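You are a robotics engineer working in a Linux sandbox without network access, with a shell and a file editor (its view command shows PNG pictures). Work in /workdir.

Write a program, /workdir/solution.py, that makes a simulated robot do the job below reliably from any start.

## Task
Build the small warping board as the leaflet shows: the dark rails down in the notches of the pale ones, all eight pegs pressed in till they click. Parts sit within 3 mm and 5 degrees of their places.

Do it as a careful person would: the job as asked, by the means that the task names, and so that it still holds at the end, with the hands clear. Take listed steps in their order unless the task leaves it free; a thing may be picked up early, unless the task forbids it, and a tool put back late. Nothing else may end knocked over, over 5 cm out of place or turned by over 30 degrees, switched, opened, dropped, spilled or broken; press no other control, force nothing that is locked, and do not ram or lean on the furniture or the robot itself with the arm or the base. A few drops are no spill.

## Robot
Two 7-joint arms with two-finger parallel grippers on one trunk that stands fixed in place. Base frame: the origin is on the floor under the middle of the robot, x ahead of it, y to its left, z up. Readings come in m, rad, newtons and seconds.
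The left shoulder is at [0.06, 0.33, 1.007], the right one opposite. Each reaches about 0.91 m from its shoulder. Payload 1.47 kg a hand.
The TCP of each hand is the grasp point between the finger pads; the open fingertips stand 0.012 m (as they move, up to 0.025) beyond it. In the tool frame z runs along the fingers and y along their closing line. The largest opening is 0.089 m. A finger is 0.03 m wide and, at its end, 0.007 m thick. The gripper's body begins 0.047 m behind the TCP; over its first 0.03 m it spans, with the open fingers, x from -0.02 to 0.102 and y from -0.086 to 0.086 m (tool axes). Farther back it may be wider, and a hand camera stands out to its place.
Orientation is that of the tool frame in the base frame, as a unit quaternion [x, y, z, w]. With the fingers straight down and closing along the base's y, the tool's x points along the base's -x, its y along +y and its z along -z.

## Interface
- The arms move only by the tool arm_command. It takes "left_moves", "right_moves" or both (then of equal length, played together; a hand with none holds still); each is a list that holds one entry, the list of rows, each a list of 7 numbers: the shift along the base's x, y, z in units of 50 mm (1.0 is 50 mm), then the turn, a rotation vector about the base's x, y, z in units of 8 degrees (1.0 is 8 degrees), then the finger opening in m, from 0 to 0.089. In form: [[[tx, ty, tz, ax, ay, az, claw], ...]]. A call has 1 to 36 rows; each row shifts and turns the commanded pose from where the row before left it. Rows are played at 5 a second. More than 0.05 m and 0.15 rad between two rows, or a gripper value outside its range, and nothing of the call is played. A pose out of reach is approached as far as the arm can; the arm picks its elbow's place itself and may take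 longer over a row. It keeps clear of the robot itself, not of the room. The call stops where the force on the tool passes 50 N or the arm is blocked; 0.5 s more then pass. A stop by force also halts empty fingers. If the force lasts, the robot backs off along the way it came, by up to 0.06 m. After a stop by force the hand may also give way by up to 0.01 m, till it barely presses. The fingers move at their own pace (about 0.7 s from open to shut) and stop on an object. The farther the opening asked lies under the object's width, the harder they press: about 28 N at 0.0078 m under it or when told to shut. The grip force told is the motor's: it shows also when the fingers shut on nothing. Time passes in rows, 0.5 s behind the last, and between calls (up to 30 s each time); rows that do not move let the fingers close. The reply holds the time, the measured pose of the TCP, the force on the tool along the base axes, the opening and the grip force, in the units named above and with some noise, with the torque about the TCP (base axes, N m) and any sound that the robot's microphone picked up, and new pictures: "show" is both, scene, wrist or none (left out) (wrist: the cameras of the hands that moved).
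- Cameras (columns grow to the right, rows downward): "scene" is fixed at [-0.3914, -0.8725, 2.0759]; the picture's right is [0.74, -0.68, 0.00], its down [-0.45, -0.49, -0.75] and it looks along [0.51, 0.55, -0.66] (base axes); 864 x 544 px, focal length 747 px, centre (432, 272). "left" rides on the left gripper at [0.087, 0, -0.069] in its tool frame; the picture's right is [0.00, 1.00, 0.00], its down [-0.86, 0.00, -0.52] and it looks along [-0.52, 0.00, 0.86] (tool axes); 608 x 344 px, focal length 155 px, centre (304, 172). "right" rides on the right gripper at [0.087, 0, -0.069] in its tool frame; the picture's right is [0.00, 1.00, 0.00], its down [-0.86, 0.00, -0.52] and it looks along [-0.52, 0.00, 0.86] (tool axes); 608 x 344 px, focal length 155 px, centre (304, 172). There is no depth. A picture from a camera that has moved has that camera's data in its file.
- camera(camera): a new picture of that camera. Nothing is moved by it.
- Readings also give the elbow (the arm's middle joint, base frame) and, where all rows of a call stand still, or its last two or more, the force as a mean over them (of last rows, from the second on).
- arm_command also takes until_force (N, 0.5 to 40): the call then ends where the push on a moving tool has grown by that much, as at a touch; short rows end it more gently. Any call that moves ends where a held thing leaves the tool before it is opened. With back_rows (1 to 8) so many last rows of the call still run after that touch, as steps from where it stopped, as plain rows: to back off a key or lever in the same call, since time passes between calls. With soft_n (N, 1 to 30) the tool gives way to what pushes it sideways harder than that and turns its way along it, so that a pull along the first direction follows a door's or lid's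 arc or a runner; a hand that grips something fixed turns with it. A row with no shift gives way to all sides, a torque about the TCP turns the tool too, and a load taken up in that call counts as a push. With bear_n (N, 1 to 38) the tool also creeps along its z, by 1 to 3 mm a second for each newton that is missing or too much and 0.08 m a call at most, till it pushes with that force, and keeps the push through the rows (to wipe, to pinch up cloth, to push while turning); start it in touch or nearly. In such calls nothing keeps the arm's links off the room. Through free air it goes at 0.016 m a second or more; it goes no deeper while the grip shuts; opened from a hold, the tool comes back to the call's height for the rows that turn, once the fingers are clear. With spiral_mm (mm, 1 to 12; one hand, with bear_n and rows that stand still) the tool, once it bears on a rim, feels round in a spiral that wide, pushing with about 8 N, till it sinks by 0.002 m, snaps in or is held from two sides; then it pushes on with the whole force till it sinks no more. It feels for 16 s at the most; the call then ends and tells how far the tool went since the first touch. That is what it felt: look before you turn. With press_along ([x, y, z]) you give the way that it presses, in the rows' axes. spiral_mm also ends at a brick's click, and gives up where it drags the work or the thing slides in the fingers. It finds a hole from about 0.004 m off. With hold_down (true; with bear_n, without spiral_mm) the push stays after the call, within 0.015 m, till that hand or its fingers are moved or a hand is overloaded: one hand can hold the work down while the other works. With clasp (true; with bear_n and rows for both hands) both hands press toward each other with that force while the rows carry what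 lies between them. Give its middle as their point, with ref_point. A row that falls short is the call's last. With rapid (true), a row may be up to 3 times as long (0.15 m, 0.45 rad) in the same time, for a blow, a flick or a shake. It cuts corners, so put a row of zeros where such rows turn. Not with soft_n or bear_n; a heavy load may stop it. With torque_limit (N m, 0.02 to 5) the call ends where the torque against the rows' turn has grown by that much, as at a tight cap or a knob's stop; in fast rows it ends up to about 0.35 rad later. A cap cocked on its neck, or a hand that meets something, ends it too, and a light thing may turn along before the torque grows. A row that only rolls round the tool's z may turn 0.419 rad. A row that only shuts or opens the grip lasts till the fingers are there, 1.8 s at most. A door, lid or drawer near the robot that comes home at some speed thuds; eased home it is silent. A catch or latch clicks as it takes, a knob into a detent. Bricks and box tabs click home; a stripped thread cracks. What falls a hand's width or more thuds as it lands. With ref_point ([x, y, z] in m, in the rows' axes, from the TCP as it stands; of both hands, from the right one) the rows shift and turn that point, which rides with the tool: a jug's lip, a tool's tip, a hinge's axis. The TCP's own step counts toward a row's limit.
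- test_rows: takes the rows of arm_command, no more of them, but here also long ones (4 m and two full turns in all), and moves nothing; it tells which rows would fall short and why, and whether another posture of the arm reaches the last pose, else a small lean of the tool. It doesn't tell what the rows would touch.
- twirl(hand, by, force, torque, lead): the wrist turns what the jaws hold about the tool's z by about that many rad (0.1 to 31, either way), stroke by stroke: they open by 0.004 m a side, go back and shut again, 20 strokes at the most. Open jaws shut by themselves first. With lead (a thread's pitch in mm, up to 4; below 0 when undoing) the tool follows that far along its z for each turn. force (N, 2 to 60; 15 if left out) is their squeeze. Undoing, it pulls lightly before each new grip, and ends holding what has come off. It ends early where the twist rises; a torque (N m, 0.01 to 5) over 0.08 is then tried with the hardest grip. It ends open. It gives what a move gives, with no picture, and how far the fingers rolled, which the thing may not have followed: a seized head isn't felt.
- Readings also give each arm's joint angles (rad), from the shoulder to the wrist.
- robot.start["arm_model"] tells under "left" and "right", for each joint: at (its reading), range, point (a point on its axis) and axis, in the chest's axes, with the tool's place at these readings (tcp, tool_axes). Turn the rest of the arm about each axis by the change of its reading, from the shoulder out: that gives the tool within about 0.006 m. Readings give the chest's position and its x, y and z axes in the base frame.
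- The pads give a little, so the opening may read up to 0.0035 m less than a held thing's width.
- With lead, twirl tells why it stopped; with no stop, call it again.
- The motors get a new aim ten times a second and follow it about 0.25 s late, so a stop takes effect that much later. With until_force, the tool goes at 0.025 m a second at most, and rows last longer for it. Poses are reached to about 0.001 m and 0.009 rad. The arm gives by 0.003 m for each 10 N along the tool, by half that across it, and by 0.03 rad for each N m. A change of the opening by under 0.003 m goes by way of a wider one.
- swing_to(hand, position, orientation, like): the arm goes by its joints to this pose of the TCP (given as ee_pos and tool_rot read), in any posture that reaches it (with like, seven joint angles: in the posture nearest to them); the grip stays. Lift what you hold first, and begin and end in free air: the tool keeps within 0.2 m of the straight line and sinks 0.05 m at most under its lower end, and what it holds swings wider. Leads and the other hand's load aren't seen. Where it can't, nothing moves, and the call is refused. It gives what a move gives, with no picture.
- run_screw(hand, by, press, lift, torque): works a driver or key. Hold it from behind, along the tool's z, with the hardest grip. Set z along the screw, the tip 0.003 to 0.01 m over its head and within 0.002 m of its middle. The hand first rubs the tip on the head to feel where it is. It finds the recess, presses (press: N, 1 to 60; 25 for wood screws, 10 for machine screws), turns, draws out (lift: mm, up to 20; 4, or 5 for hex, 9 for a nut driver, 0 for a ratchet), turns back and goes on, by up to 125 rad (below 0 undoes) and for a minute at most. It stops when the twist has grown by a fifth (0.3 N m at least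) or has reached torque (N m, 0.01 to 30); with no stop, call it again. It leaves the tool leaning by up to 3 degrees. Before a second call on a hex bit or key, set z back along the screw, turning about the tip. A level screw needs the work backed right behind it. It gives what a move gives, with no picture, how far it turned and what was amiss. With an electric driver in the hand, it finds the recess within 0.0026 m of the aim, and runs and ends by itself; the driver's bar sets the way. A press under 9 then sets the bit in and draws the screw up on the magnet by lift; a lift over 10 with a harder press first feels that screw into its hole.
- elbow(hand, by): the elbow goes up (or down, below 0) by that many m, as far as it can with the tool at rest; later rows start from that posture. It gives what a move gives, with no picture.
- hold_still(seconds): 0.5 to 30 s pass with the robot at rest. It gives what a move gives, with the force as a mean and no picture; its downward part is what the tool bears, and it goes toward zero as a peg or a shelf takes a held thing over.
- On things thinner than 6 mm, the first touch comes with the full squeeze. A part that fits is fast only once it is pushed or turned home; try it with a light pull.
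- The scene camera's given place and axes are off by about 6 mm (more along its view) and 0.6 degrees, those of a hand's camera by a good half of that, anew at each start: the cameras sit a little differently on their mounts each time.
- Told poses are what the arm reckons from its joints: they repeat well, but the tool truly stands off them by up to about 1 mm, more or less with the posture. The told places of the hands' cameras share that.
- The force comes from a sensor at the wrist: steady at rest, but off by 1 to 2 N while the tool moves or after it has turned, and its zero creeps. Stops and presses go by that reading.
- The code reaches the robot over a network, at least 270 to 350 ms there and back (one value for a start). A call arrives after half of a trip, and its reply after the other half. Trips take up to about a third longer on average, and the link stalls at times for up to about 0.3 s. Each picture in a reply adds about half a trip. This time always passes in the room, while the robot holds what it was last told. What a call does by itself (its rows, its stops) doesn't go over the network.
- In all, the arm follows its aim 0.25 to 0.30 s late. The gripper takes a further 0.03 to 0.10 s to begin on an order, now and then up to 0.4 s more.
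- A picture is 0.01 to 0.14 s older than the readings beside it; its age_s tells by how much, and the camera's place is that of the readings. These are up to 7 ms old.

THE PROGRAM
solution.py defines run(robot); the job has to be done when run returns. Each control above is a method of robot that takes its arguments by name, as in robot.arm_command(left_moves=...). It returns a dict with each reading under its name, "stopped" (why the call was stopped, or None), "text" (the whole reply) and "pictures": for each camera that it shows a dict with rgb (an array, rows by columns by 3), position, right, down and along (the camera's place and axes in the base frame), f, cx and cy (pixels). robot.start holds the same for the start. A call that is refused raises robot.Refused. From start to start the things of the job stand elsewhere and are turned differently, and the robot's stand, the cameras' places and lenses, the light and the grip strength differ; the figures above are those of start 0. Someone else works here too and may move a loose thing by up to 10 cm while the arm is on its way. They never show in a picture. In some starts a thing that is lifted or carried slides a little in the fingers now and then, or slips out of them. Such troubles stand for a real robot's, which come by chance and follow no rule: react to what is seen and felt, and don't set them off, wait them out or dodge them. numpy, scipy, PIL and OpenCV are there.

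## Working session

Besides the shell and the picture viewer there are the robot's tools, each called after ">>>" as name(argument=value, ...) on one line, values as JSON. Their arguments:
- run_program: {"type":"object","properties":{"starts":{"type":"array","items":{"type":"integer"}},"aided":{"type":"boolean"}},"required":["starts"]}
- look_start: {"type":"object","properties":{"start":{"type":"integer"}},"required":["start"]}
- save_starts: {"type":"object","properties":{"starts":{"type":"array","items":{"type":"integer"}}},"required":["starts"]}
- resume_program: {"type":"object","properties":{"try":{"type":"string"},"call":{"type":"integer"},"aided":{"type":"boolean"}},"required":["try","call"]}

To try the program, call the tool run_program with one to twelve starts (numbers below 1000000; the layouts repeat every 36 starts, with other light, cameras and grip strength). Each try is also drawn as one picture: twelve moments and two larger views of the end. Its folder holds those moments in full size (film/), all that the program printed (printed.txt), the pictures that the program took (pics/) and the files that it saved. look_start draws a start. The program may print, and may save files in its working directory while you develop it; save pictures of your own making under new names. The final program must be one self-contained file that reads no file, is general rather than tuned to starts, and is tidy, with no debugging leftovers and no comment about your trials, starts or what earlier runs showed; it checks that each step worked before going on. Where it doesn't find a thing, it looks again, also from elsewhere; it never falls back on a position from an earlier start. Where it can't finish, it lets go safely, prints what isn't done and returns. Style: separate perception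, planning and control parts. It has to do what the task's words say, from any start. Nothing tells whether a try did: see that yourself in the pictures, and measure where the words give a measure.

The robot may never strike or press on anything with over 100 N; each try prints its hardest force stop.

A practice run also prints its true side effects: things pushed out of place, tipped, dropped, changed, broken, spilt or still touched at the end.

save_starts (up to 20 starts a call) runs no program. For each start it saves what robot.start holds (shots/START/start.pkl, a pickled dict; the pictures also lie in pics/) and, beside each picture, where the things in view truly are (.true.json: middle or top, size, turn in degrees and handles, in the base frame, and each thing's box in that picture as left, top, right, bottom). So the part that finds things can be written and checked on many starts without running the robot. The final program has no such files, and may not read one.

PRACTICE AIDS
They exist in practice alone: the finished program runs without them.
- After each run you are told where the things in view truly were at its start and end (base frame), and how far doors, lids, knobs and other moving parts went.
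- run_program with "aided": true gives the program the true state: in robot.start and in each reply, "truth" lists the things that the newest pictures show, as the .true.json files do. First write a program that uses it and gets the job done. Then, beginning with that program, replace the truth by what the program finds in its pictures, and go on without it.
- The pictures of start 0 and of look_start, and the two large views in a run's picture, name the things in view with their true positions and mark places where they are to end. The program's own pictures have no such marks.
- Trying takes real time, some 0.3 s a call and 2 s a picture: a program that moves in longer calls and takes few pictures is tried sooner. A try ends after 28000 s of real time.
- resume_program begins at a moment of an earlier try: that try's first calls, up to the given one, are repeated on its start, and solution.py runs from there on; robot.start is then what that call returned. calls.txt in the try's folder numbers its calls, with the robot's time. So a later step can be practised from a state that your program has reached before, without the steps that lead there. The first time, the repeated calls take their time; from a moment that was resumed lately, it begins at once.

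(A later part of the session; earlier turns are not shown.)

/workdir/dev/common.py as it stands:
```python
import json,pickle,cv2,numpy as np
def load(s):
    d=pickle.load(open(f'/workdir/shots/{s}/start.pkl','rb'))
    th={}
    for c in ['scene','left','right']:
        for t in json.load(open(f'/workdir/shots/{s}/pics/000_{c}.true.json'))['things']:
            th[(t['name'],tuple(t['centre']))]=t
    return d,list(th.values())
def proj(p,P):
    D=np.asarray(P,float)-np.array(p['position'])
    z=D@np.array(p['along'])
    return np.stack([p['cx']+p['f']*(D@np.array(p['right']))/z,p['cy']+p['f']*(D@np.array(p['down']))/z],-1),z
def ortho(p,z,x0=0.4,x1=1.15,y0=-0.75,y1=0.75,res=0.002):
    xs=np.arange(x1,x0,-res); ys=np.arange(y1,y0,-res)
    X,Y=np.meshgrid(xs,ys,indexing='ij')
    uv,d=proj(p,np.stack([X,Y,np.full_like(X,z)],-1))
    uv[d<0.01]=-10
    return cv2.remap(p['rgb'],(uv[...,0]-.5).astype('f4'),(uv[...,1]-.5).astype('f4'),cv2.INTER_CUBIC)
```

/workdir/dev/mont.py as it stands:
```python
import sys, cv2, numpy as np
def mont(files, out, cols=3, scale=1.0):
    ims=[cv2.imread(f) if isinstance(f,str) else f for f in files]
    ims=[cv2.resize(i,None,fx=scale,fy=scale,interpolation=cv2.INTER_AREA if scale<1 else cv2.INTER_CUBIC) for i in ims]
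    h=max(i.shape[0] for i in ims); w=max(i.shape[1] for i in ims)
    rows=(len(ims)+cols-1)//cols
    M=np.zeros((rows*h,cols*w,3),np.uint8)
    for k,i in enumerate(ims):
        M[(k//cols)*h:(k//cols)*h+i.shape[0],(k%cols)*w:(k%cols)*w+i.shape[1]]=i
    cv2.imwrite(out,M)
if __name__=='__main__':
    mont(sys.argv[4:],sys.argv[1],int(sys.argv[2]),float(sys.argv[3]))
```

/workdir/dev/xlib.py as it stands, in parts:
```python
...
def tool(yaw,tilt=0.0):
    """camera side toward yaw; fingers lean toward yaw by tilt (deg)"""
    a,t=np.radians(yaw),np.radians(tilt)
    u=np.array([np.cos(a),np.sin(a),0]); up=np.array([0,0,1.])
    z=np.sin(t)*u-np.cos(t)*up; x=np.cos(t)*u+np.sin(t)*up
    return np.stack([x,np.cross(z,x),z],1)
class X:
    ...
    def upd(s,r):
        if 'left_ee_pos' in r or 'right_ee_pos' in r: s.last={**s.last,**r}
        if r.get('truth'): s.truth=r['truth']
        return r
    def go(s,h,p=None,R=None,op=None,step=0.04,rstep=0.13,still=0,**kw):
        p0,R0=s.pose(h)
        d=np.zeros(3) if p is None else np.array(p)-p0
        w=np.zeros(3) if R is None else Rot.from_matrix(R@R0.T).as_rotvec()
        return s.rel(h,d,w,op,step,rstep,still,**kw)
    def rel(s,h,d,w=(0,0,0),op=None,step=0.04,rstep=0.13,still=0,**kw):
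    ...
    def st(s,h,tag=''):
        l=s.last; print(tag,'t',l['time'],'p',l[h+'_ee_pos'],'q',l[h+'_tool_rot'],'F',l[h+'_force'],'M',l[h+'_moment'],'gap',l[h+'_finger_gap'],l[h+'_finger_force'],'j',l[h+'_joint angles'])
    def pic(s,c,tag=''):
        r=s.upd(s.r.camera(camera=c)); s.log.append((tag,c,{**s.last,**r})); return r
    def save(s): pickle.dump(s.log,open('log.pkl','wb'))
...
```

```bash
cd /workdir; ls runs/004_start23 runs/004_start23/pics | head -70 | tr '\n' ' '; grep -v -E "^(left|right|chest)[_ ]|^time|^\{\}" runs/004_start23/printed.txt | cut -c1-600 | sed 's/ j \[.*//' | head -50; grep -E "^turned|^ t" runs/004_start23/printed.txt; head -8 runs/004_start23/calls.txt | cut -c1-200
```

```text
runs/004_start23: calls.txt film film.png log.pkl pics printed.txt solution.py  runs/004_start23/pics: 000_left.json 000_left.png 000_right.json 000_right.png 000_scene.json 000_scene.png 009_left.json 009_left.png 010_right.json 010_right.png 011_scene.json 011_scene.png 014_right.json 014_right.png 017_right.json 017_right.png 020_right.json 020_right.png 023_right.json 023_right.png 028_right.json 028_right.png 030_right.json 030_right.png 034_left.json 034_left.png 036_left.json 036_left.png 039_left.json 039_left.png 041_left.json 041_left.png 045_left.json 045_left.png 046_right.json 046_right.png 051_left.json 051_left.png 052_right.json 052_right.png 053_scene.json 053_scene.png 073_left.json 073_left.png 074_right.json 074_right.png 077_scene.json 077_scene.png /workdir/runs/004_start23 ['Refused', 'start']
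[{'name': 'long pale rail', 'centre': [0.579, -0.104, 0.75], 'size': [0.3, 0.036, 0.02], 'yaw': -84.0, 'tilt': 0, 'foot_top_z': [0.74, 0.76]}, {'name': 'long pale rail', 'centre': [0.738, 0.165, 0.75], 'size': [0.3, 0.036, 0.02], 'yaw': -104.0, 'tilt': 0, 'foot_top_z': [0.74, 0.76]}, {'name': 'short dark rail', 'centre': [0.653, -0.358, 0.75], 'size': [0.216, 0.036, 0.02], 'yaw': 13.0, 'tilt': 0, 'foot_top_z': [0.74, 0.76]}, {'name': 'short dark rail', 'centre': [0.782, -0.219, 0.75], 'size': [0.216, 0.036, 0.02], 'yaw': 153.0, 'tilt': 0, 'foot_top_z': [0.74, 0.76]}, {'name': 'board peg', 'cen
['stopped', 'text', 'time', 'left_ee_pos', 'left_tool_rot', 'left_force', 'left_moment', 'left_finger_gap', 'left_finger_force', 'left_joint angles', 'left_elbow', 'right_ee_pos', 'right_tool_rot', 'right_force', 'right_moment', 'right_finger_gap', 'right_finger_force', 'right_joint angles', 'right_elbow', "left joints allow a turn about the tool's z of", 'chest position', 'chest axes', 'truth', 'pictures']
turned t 6.2 p [0.4497, 0.2506, 1.0504] q [1.0, -0.001, -0.001, 0.001] F [-1.1, 1.0, 0.3] M [-0.11, -0.07, -0.14] gap 0.0888 0.0
turned t 9.4 p [0.4505, -0.2505, 1.0502] q [1.0, 0.0, 0.0, 0.001] F [0.8, 1.1, 1.6] M [-0.17, 0.11, -0.02] gap 0.0888 0.1
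 t 11.2 p [0.6011, 0.2493, 1.0002] q [0.964, 0.001, 0.267, 0.001] F [-0.9, 0.1, 0.4] M [-0.02, 0.0, -0.15] gap 0.0888 0.1
 t 13.1 p [0.5991, -0.2502, 1.0005] q [0.964, 0.001, 0.265, -0.002] F [1.3, 0.8, 2.4] M [-0.1, 0.34, -0.09] gap 0.0888 0.2
taken ['stopped', 'text', 'taken', 'truth', 'pictures']
{'stopped': None, 'text': 'left hand would fall short: row 1 (row 1: the arm is stretched; short by 0.113 m and 0.0 rad; no clear posture reaches the last pose from here)', 'left hand would fall short': 'row 1 (row 1: the arm is stretched; short by 0.113 m and 0.0 rad; no clear posture reaches the last pose from here)', 'truth': [{'name': 'long pale rail', 'centre': [0.579, -0.104, 0.75], 'size': [0.3, 0.036, 0.02], 'yaw': -84.0, 'tilt': 0, 'foot_top_z': [0.74, 0.76]}, {'name': 'long pale rail', 'centre': [0.738, 0.165, 0.75], 'size': [0.3, 0.036, 0.02], 'yaw': -104.0, 'tilt': 0, 'foot_top_z':
 t 17.7 p [0.5792, -0.1031, 0.8093] q [0.962, 0.05, 0.269, -0.013] F [1.0, 0.6, 2.5] M [-0.1, 0.32, -0.07] gap 0.0888 0.0
 t 20.4 p [0.5896, -0.204, 0.7803] q [0.999, 0.052, 0.001, 0.002] F [0.7, 1.1, 1.8] M [-0.17, 0.1, -0.01] gap 0.0888 0.0
STOP stopped in row 13 (right hand): the force on the tool changed by as much as was asked; the commanded pose now lies on the row's line, as far along as the tool got
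touch open 55 t 31.1 p [0.6529, -0.3584, 0.7623] q [0.994, 0.112, -0.004, -0.003] F [0.2, 0.3, 1.5] M [-0.01, -0.02, 0.0] gap 0.0548 0.2
stopped in row 13 (right hand): the force on the tool changed by as much as was asked; the commanded pose now lies on the row's line, as far along as the tool got
 t 32.2 p [0.6526, -0.358, 0.7678] q [0.994, 0.112, -0.004, -0.003] F [-0.1, -0.2, 0.1] M [0.03, -0.03, 0.0] gap 0.0548 0.2
closed t 33.6 p [0.6526, -0.3583, 0.7679] q [0.994, 0.112, -0.004, -0.003] F [-0.4, 0.1, 1.0] M [-0.04, 0.08, -0.03] gap 0.0359 28.0
lifted t 36.2 p [0.6529, -0.3579, 0.8679] q [0.994, 0.113, -0.002, -0.003] F [0.0, -0.2, -0.8] M [0.03, 0.0, 0.0] gap 0.0359 27.8
 t 46.4 p [0.5634, 0.0962, 0.8241] q [0.949, -0.171, 0.262, 0.045] F [-1.1, 0.4, 0.0] M [-0.03, -0.05, -0.14] gap 0.04 0.0
closed t 48.3 p [0.5634, 0.0962, 0.8241] q [0.949, -0.171, 0.262, 0.045] F [-0.8, 0.5, -0.2] M [-0.04, -0.02, -0.16] gap 0.0166 28.1
lifted t 51.5 p [0.5635, 0.0962, 0.8544] q [0.949, -0.171, 0.262, 0.045] F [-0.8, 0.4, -0.5] M [-0.04, -0.03, -0.14] gap 0.0166 27.4
lifted t 53.3 p [0.5631, 0.0962, 0.9344] q [0.949, -0.171, 0.262, 0.045] F [-1.2, 0.2, -0.4] M [-0.02, -0.07, -0.12] gap 0.0166 27.0
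above t 60.4 p [0.5746, -0.0668, 0.8437] q [0.92, -0.288, 0.254, 0.081] F [-0.9, 0.6, -0.1] M [-0.06, -0.02, -0.13] gap 0.0166 27.9
STOP stopped in row 6 (left hand): the force on the tool changed by as much as was asked; the commanded pose now lies on the row's line, as far along as the tool got
touch t 64.1 p [0.5744, -0.0663, 0.8359] q [0.92, -0.288, 0.254, 0.081] F [-0.2, 0.4, 0.6] M [0.05, 0.05, 0.0] gap 0.0166 28.0
stopped in row 6 (left hand): the force on the tool changed by as much as was asked; the commanded pose now lies on the row's line, as far along as the tool got
push t 65.5 p [0.5742, -0.0662, 0.8356] q [0.92, -0.288, 0.255, 0.081] F [-0.3, 0.4, 1.9] M [0.05, 0.01, 0.01] gap 0.0166 27.7
push t 67.0 p [0.5739, -0.0661, 0.8338] q [0.92, -0.288, 0.254, 0.081] F [-0.1, 0.5, -0.4] M [-0.05, 0.03, -0.03] gap 0.0166 28.4
push t 68.5 p [0.5747, -0.0666, 0.8333] q [0.919, -0.287, 0.256, 0.081] F [0.6, 0.1, 0.0] M [-0.01, -0.02, -0.01] gap 0.0166 28.4
push t 70.0 p [0.5748, -0.0664, 0.8327] q [0.92, -0.288, 0.255, 0.081] F [0.3, 0.3, 0.9] M [-0.03, -0.01, -0.02] gap 0.0166 28.0
push t 71.5 p [0.5748, -0.0664, 0.8319] q [0.92, -0.288, 0.255, 0.081] F [0.2, 0.3, 2.0] M [-0.02, 0.01, -0.02] gap 0.0166 27.4
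push t 73.0 p [0.5747, -0.0666, 0.831] q [0.919, -0.288, 0.255, 0.082] F [0.1, 0.3, 2.8] M [0.01, 0.0, -0.01] gap 0.0166 28.2
push t 74.4 p [0.5747, -0.0666, 0.8307] q [0.92, -0.288, 0.255, 0.08] F [-0.2, 0.4, 3.5] M [0.04, 0.03, 0.0] gap 0.0166 27.9
push t 75.9 p [0.5748, -0.0663, 0.8286] q [0.92, -0.288, 0.254, 0.081] F [0.1, 0.1, 2.6] M [0.0, 0.02, -0.01] gap 0.0166 27.5
push t 77.4 p [0.5749, -0.0663, 0.8275] q [0.919, -0.288, 0.256, 0.082] F [0.1, -0.3, 2.7] M [0.01, 0.02, 0.01] gap 0.0166 28.2
push t 78.8 p [0.575, -0.0663, 0.8272] q [0.919, -0.288, 0.256, 0.082] F [0.2, -0.1, 2.6] M [-0.02, 0.02, -0.02] gap 0.0166 28.5
push t 80.3 p [0.5749, -0.0664, 0.8258] q [0.92, -0.287, 0.255, 0.081] F [0.0, -0.2, 2.5] M [-0.02, -0.03, 0.02] gap 0.0166 27.9
push t 81.7 p [0.5749, -0.0664, 0.8254] q [0.92, -0.288, 0.255, 0.081] F [-0.3, 0.4, 4.0] M [-0.01, 0.02, 0.0] gap 0.0166 27.0
push t 83.2 p [0.5749, -0.0664, 0.8253] q [0.92, -0.288, 0.255, 0.081] F [-0.6, 0.6, 4.5] M [0.01, 0.03, -0.01] gap 0.0166 28.0
push t 84.6 p [0.5748, -0.0666, 0.8248] q [0.92, -0.288, 0.255, 0.081] F [-0.8, 1.1, 6.0] M [0.07, 0.08, -0.01] gap 0.0166 28.3
[{'name': 'board peg', 'centre': [0.565, 0.246, 0.793], 'size': [0.017, 0.017, 0.093], 'yaw': 179.0, 'tilt': 0, 'foot_top_z': [0.747, 0.84]}, {'name': 'board peg', 'centre': [0.564, 0.146, 0.793], 'size': [0.017, 0.017, 0.093], 'yaw': 179.0, 'tilt': 0, 'foot_top_z': [0.747, 0.84]}, {'name': 'board peg', 'centre': [0.576, -0.067, 0.794], 'size': [0.017, 0.017, 0.093], 'yaw': 165.0, 'tilt': 0, 'foot_top_z': [0.747, 0.84]}, {'name': 'board peg', 'centre': [0.625, 0.245, 0.793], 'size': [0.017, 0.017, 0.093], 'yaw': 179.0, 'tilt': 0, 'foot_top_z': [0.747, 0.84]}, {'name': 'board peg', 'centre': [0
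turned t 6.2 p [0.4497, 0.2506, 1.0504] q [1.0, -0.001, -0.001, 0.001] F [-1.1, 1.0, 0.3] M [-0.11, -0.07, -0.14] gap 0.0888 0.0 j [-0.244, -0.3, 0.384, 2.084, 0.117, 1.339, 0.096]
turned t 9.4 p [0.4505, -0.2505, 1.0502] q [1.0, 0.0, 0.0, 0.001] F [0.8, 1.1, 1.6] M [-0.17, 0.11, -0.02] gap 0.0888 0.1 j [0.939, -0.349, -0.625, 2.08, -0.208, 1.353, 0.389]
 t 11.2 p [0.6011, 0.2493, 1.0002] q [0.964, 0.001, 0.267, 0.001] F [-0.9, 0.1, 0.4] M [-0.02, 0.0, -0.15] gap 0.0888 0.1 j [-0.291, -0.087, 0.449, 2.248, -0.11, 0.438, 0.253]
 t 13.1 p [0.5991, -0.2502, 1.0005] q [0.964, 0.001, 0.265, -0.002] F [1.3, 0.8, 2.4] M [-0.1, 0.34, -0.09] gap 0.0888 0.2 j [0.862, -0.106, -0.693, 2.241, -0.321, 0.469, 0.401]
 t 17.7 p [0.5792, -0.1031, 0.8093] q [0.962, 0.05, 0.269, -0.013] F [1.0, 0.6, 2.5] M [-0.1, 0.32, -0.07] gap 0.0888 0.0 j [0.965, 0.442, -0.541, 2.295, -0.147, -0.042, 0.569]
 t 20.4 p [0.5896, -0.204, 0.7803] q [0.999, 0.052, 0.001, 0.002] F [0.7, 1.1, 1.8] M [-0.17, 0.1, -0.01] gap 0.0888 0.0 j [0.328, 0.506, -0.099, 1.934, 0.068, 0.703, 0.084]
 t 32.2 p [0.6526, -0.358, 0.7678] q [0.994, 0.112, -0.004, -0.003] F [-0.1, -0.2, 0.1] M [0.03, -0.03, 0.0] gap 0.0548 0.2 j [0.056, 0.675, -0.122, 1.688, 0.115, 0.794, -0.347]
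 t 46.4 p [0.5634, 0.0962, 0.8241] q [0.949, -0.171, 0.262, 0.045] F [-1.1, 0.4, 0.0] M [-0.03, -0.05, -0.14] gap 0.04 0.0 j [0.005, 0.358, 0.316, 2.234, -1.185, 0.077, 1.082]
1 1.5 s arm_command
2 3.2 s arm_command
3 6.2 s arm_command
4 9.4 s arm_command
5 11.2 s arm_command
6 13.1 s arm_command
7 13.5 s camera
8 14.0 s camera
```

```bash
cd /workdir/dev; python3 - <<'E'
import pickle,cv2
from mont import mont
L=pickle.load(open('../runs/004_start23/log.pkl','rb'))
ims=[]
for i,(tag,c,r) in enumerate(L):
    if c=='scene': continue
    im=r['pictures'][c]['rgb'][...,::-1].copy(); cv2.putText(im,f'{i} {tag} {c}',(3,15),0,.5,(0,255,0),1); ims.append(im)
mont(ims,'a.png',3)
E
```

```text
(no output)
```

View /workdir/dev/a.png

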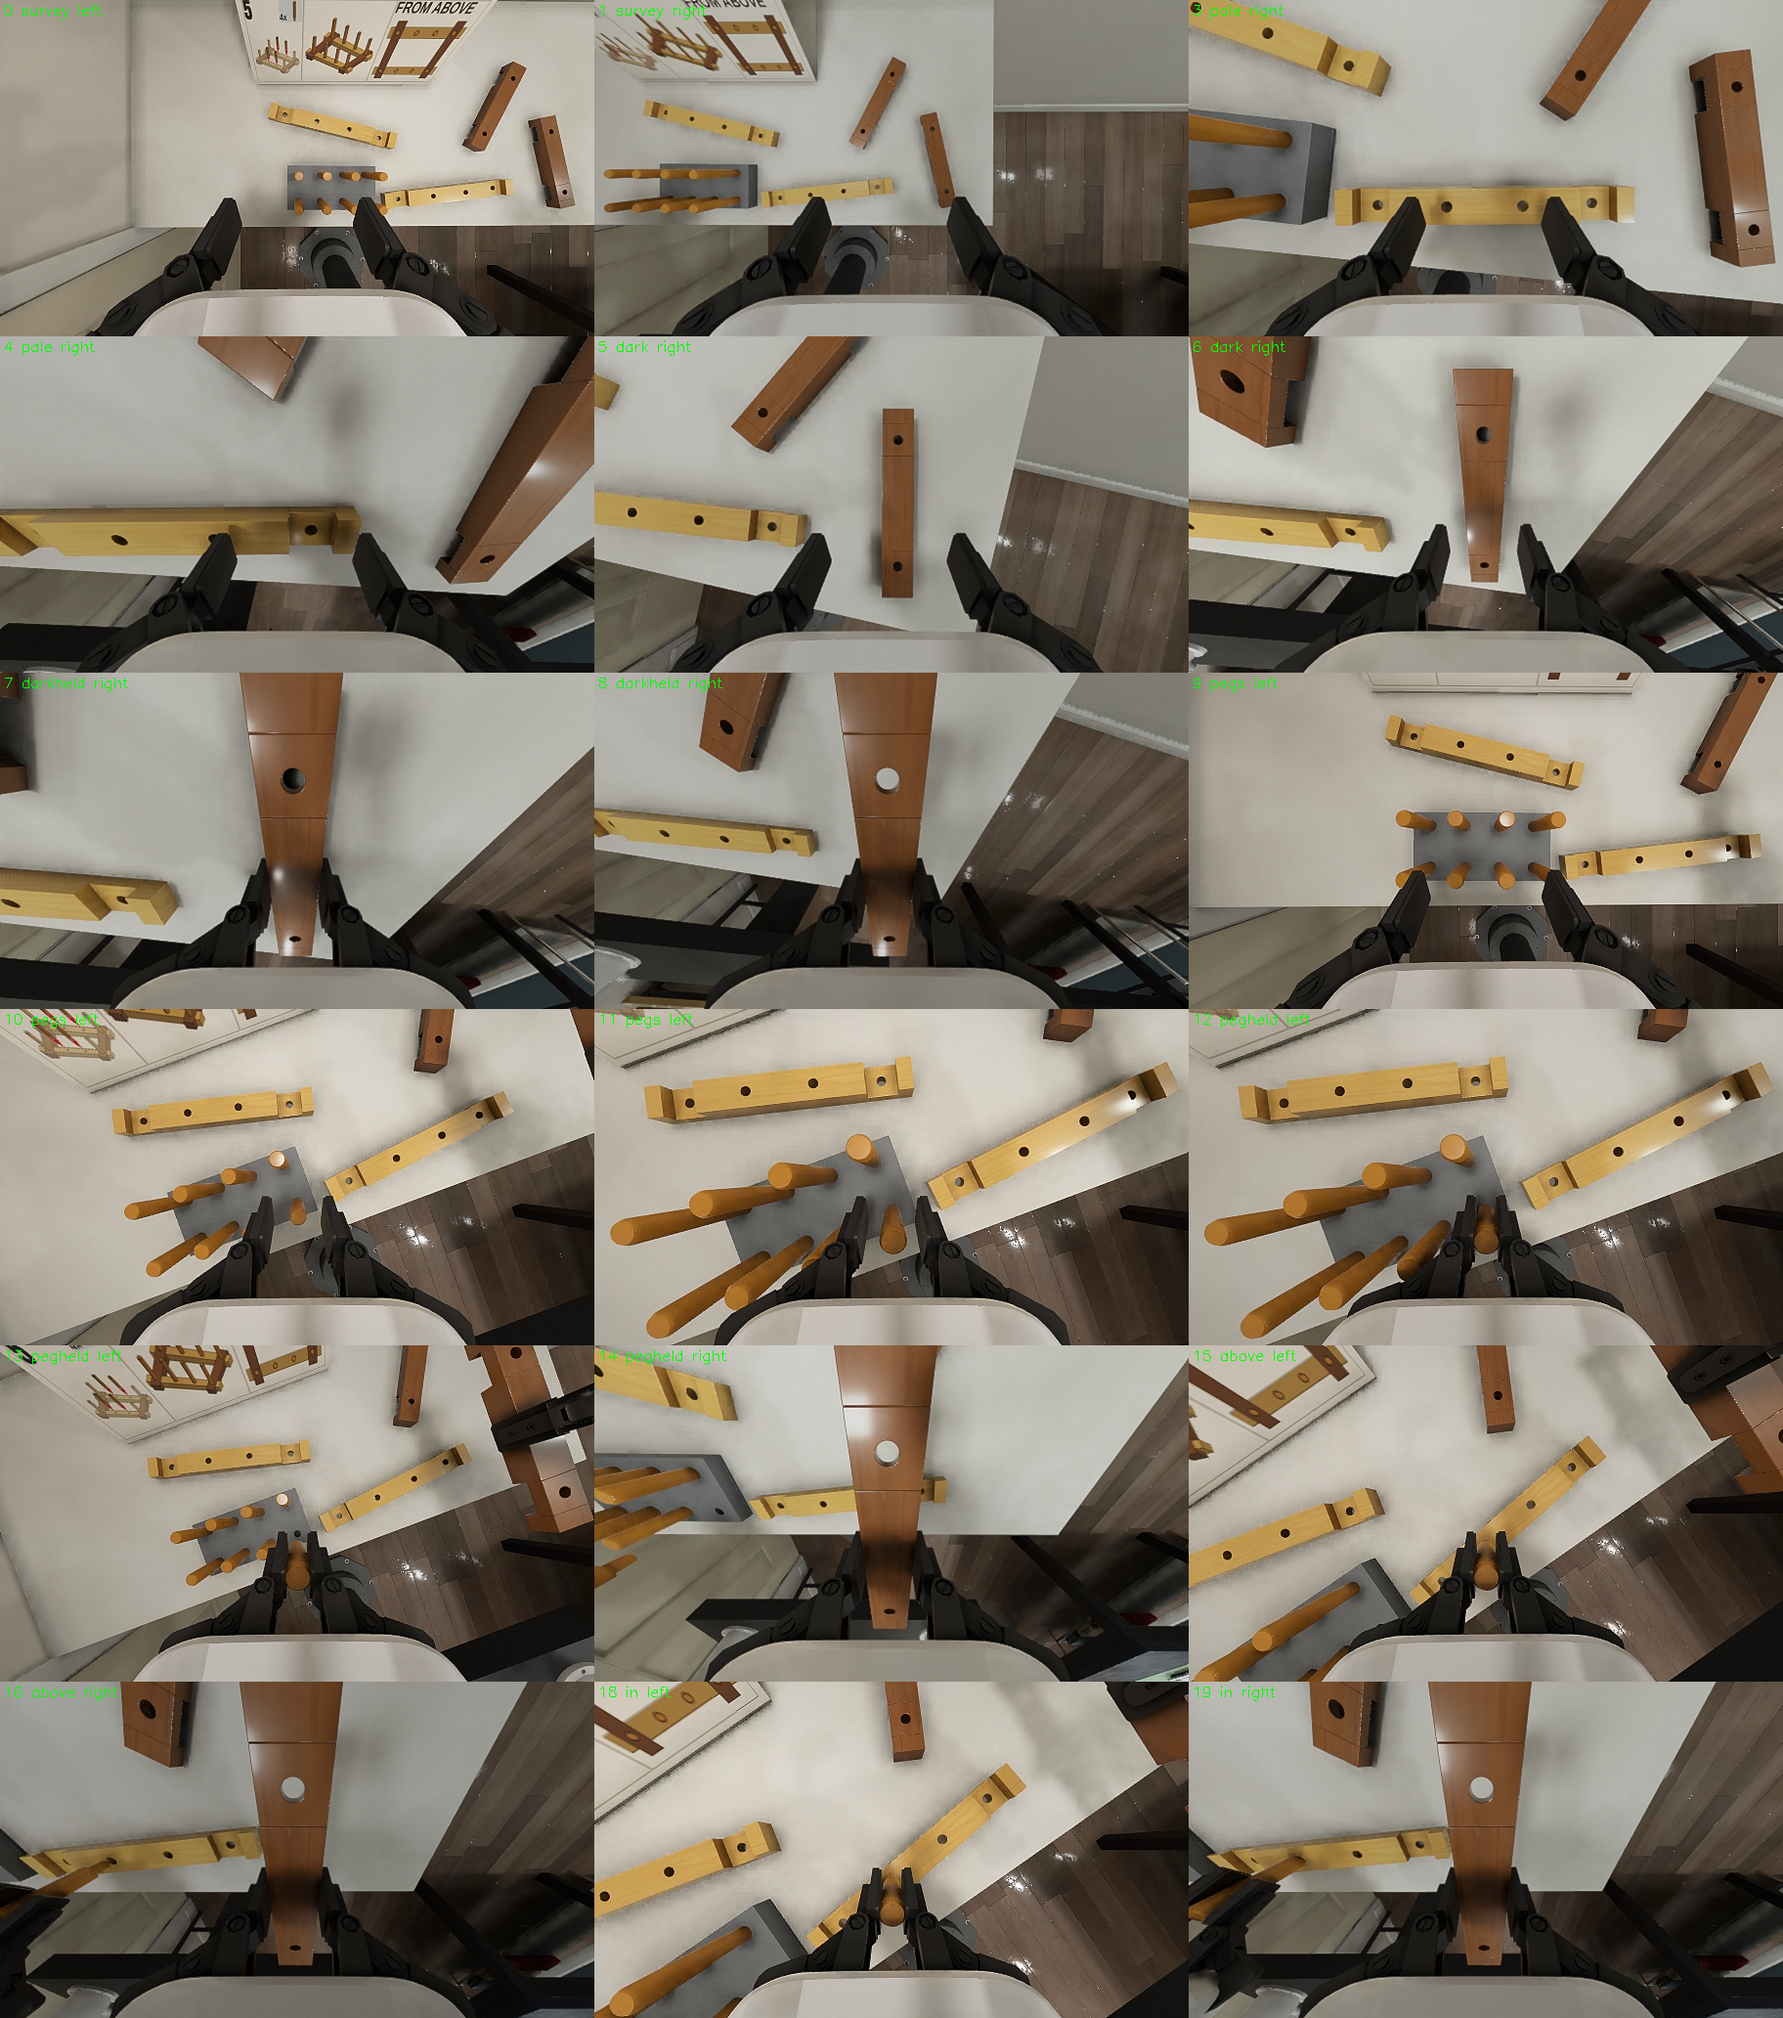

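```bash
cd /workdir/dev; python3 - <<'E'
import pickle,cv2,numpy as np
from mont import mont
from common import *
from scipy.spatial.transform import Rotation as Rot
L=pickle.load(open('../runs/004_start23/log.pkl','rb'))
def P(i): return L[i][2]['pictures'][L[i][1]]
def rect(p,c,yaw,z,l=0.17,w=0.035,res=0.0002):
    u=np.array([np.cos(np.radians(yaw)),np.sin(np.radians(yaw)),0]); v=np.array([-u[1],u[0],0])
    a,b=np.meshgrid(np.arange(-l,l,res),np.arange(-w,w,res))
    Q=np.array([c[0],c[1],z])+a[...,None]*u+b[...,None]*v
    uv,_=proj(p,Q)
    im=cv2.remap(p['rgb'],(uv[...,0]-.5).astype('f4'),(uv[...,1]-.5).astype('f4'),cv2.INTER_CUBIC)[...,::-1].copy()
    for k in range(-16,17):
        X=int(round((k*0.01+l)/res)); cv2.line(im,(X,0),(X,12),(255,0,0),1); cv2.putText(im,str(k),(X-8,25),0,.4,(255,0,0),1)
    return im
ims=[rect(P(3),[0.579,-0.104],-84,0.76),rect(P(4),[0.579,-0.104],-84,0.76),rect(P(6),[0.653,-0.358],13,0.76)]
a=cv2.resize(P(16)['rgb'][130:230,0:290,::-1],None,fx=4,fy=4,interpolation=cv2.INTER_CUBIC)
b=cv2.resize(P(6)['rgb'][10:120,0:130,::-1],None,fx=3.63,fy=3.63,interpolation=cv2.INTER_CUBIC)
ims.append(np.hstack([a[:399],b[:399]]))
mont(ims,'a.png',1)
for i in (0,1,3,4,9,12):
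    h=L[i][1]; r=L[i][2]; p=P(i); R=Rot.from_quat(r[h+'_tool_rot']).as_matrix()
    print(h,R.T@(p['position']-np.array(r[h+'_ee_pos'])),R.T@p['right'],R.T@p['along'],p['position'],p['age_s'],r['taken'])
E
```

```text
left [ 0.08698312 -0.00068866 -0.06983367] [-2.43900565e-04  1.00000415e+00 -5.39880688e-04] [-5.17382550e-01  3.36716640e-04  8.55759326e-01] [0.6389 0.2503 1.1045] 0.111 
right [ 8.57887567e-02  6.94557220e-05 -6.95167203e-02] [-5.13312710e-04  1.00000399e+00 -1.26819072e-03] [-5.15203684e-01  8.13552024e-04  8.57083918e-01] [ 0.6373 -0.2505  1.1041] 0.133 
right [ 0.08615345  0.00038394 -0.0693785 ] [ 7.47797144e-04  9.99964017e-01 -7.31158831e-04] [-0.51827351  0.00106962  0.85521946] [ 0.6167 -0.0994  0.9133] 0.108 
right [ 8.65253330e-02 -4.73377902e-05 -6.92461155e-02] [ 1.79266021e-03  1.00000062e+00 -5.99705809e-04] [-0.51733558  0.00146654  0.85578919] [ 0.6755 -0.1947  0.8497] 0.11 
left [ 8.68777512e-02  1.08405053e-05 -6.96616553e-02] [-1.06553756e-04  1.00000453e+00 -5.73580920e-04] [-5.17297272e-01  4.36855077e-04  8.55811288e-01] [0.6024 0.1662 0.9844] 0.136 
left [ 0.08678427 -0.00019046 -0.06990589] [ 1.08541505e-03  9.99979515e-01 -4.14574153e-05] [-5.16944469e-01  6.04310997e-04  8.56042511e-01] [0.5996 0.0825 0.9286] 0.129 
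```

View /workdir/dev/a.png

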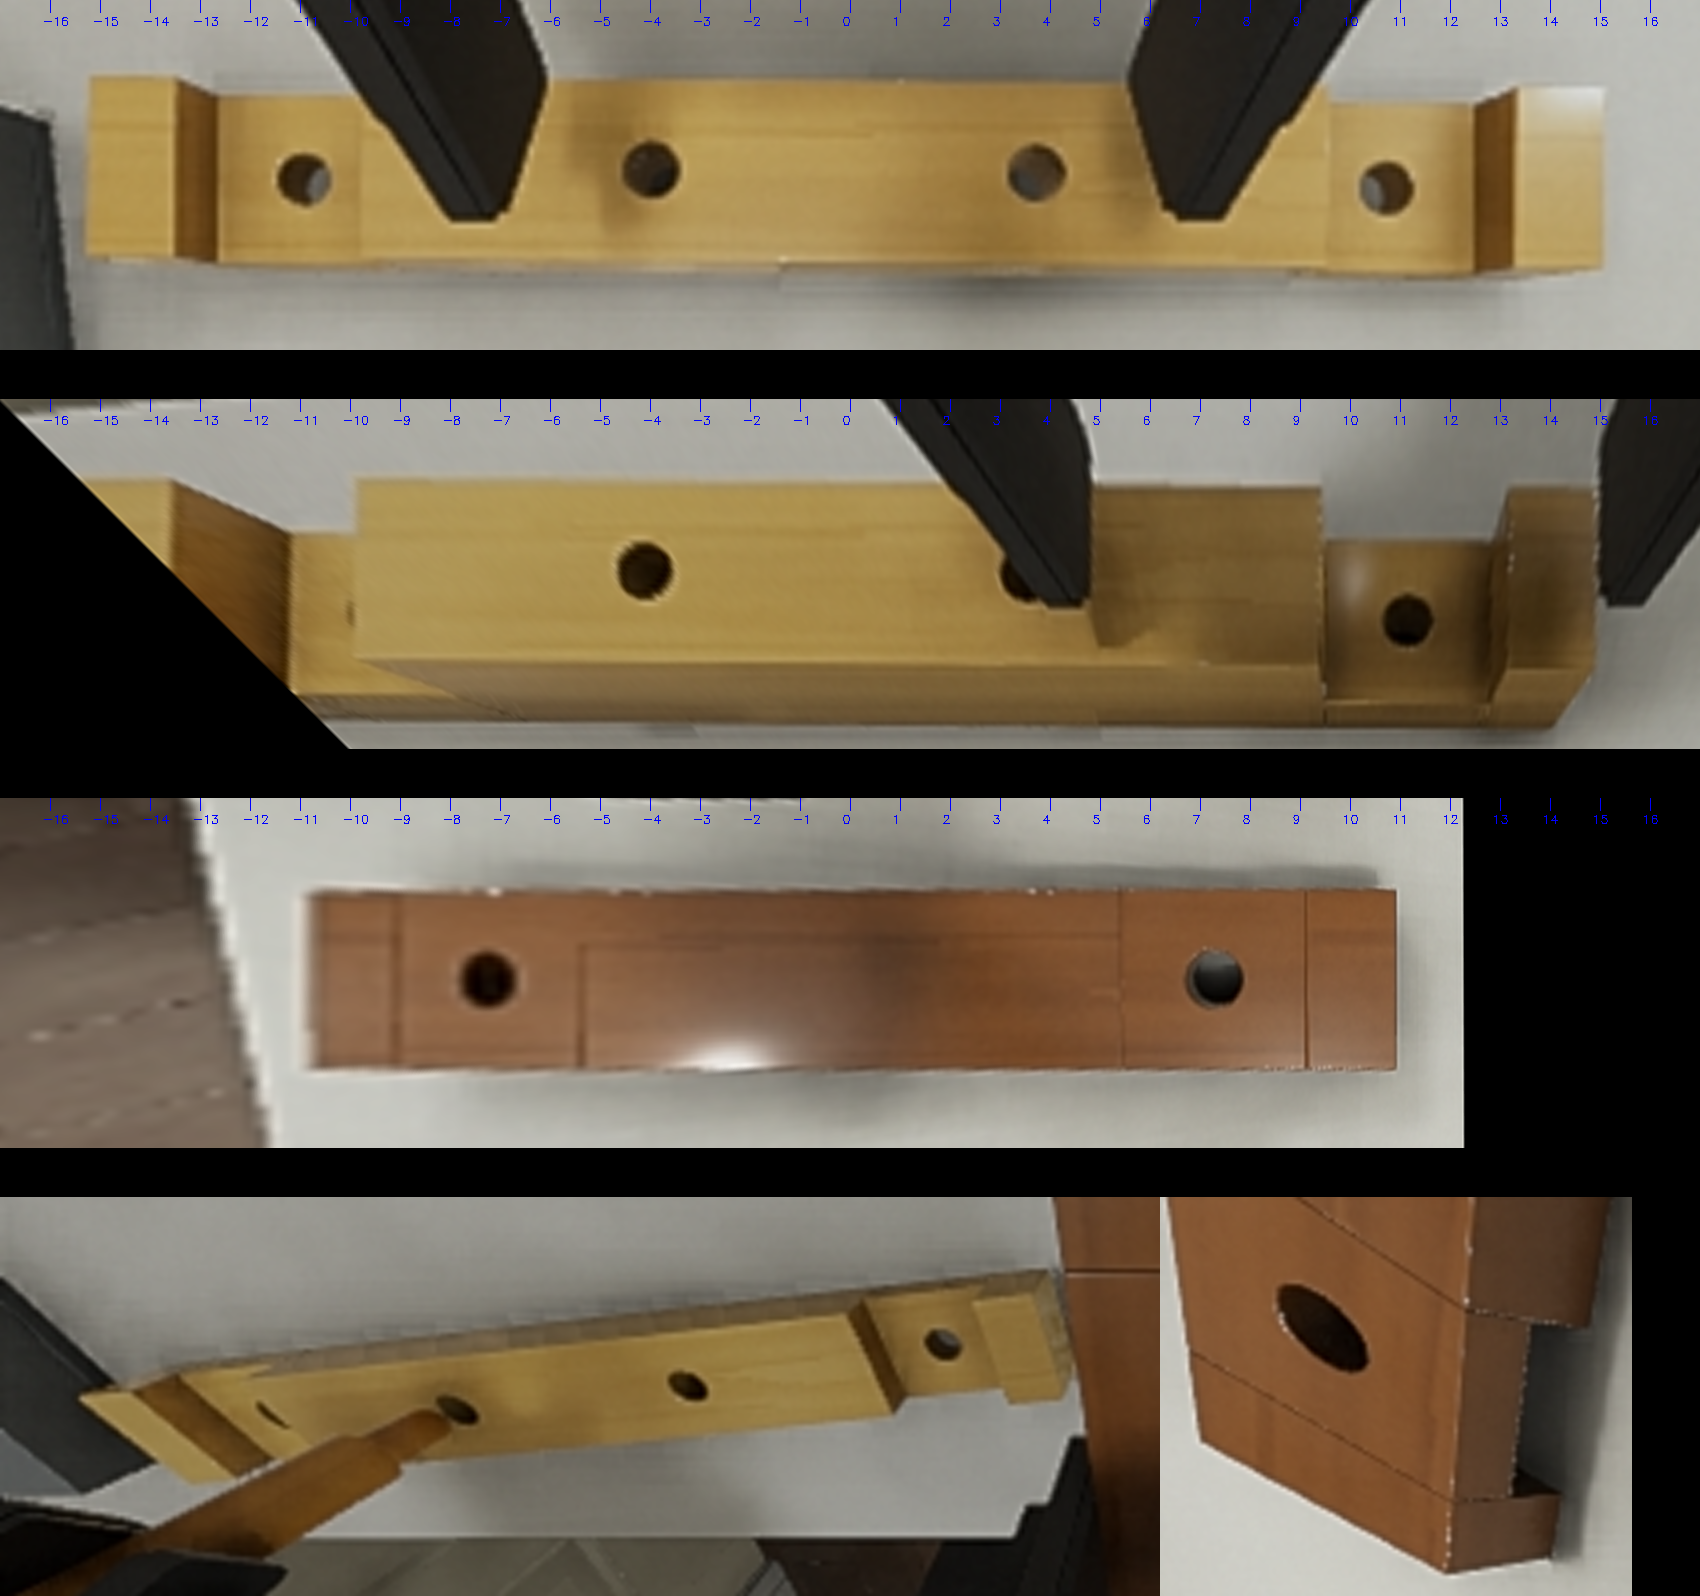

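```bash
cd /workdir; cat > dev/x2.py <<'E'
def run(robot):
    x=X(robot)
    T=list(x.truth)
    x.go('left',[0.45,0.25,1.05]); x.go('right',[0.45,-0.25,1.05])
    for h in ('left','right'):
        j7=x.last[h+'_joint angles'][6]
        sg=np.sign(j7)*(-1 if h=='left' else 1)
        x.rel(h,[0,0,0],[0,0,sg*np.pi],rstep=0.3)
    x.go('left',[0.52,0.25,1.03],tool(0,31)); x.go('right',[0.52,-0.25,1.03],tool(0,31),still=2)
    x.pic('left','survey'); x.pic('right','survey')
    pale=[t for t in T if 'pale' in t['name']]; pale.sort(key=lambda t:t['centre'][0]); c=np.array(pale[0]['centre']); yaw=pale[0]['yaw']
    u=np.array([np.cos(np.radians(yaw)),np.sin(np.radians(yaw)),0]); u*=np.sign(u[1])
    x.go('left',[0.45,0.35,1.05],tool(0,31))
    for h,sg in (('right',-1),('left',1)):
        p=[0.60,c[1],0.89]
        for yw,tl in ((-100,0),(0,0),(100,0),(-40*sg,35)):
            x.go(h,p,tool(yw,tl),still=2); x.pic(h,'cal'); x.st(h)
        if h=='right':
            x.go(h,[0.62,-0.1,0.87],tool(0,0),still=2)
            for k in range(4):
                x.upd(robot.hold_still(seconds=0.5)); print('hold',x.last[h+'_ee_pos'],x.last[h+'_tool_rot'],x.last[h+'_force'])
            for ax in (0,1):
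                out=[]
                for sgn in [1]*6+[-1]*8:
                    d=np.zeros(3); d[ax]=sgn*0.00025
                    x.rel(h,d); out.append(np.round((np.array(x.last[h+'_ee_pos'])-[0.62,-0.1,0.87])*1000,1))
                print(np.array(out).T)
        x.go(h,[0.45,sg*0.35,1.05],tool(0,31))
    pegs=[t for t in T if t['name']=='board peg']; pegs.sort(key=lambda t:t['centre'][0]+t['centre'][1]); p=np.array(pegs[0]['centre'])
    x.go('left',[p[0],p[1],0.88],tool(-20,31),op=0.04,still=2); x.pic('left','pegs')
    x.go('left',[p[0],p[1],0.825],step=0.01,still=2)
    x.rel('left',[0,0,0],op=0.0)
    x.rel('left',[0,0,0.03],step=0.005)
    x.rel('left',[0,0,0.08])
    hole=c+u*0.038
    x.go('left',[hole[0],hole[1],0.935],tool(-35,31))
    x.go('right',[hole[0]-0.03,hole[1]-0.20,0.83],tool(70,55),op=0.089); x.st('right')
    r=x.go('left',[hole[0],hole[1],0.825+0.013+0.006],still=3,show='wrist'); x.log.append(('above','left',r)); x.pic('right','above')
    r=x.rel('left',[0,0,-0.03],until_force=8,step=0.002,still=2); x.st('left','touch')
    for i in range(16):
        r=x.rel('left',[0,0,-0.001],still=2); print(r['left_ee_pos'],r['left_force'],r['left_moment'],{k:v for k,v in r.items() if not k.startswith(('left','right','chest','t','pic'))})
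        if r['left_force'][2]>38: break
    x.pic('left','in'); x.pic('right','in')
    r=x.rel('left',[0,0,0.02],until_force=40,step=0.002,still=2); x.st('left','pull')
    x.rel('left',[0,0,0],op=0.04); x.rel('left',[0,0,0.08]); x.pic('right','end')
    x.save()
E
cat dev/xlib.py dev/x2.py > solution.py
```

```text
(no output)
```

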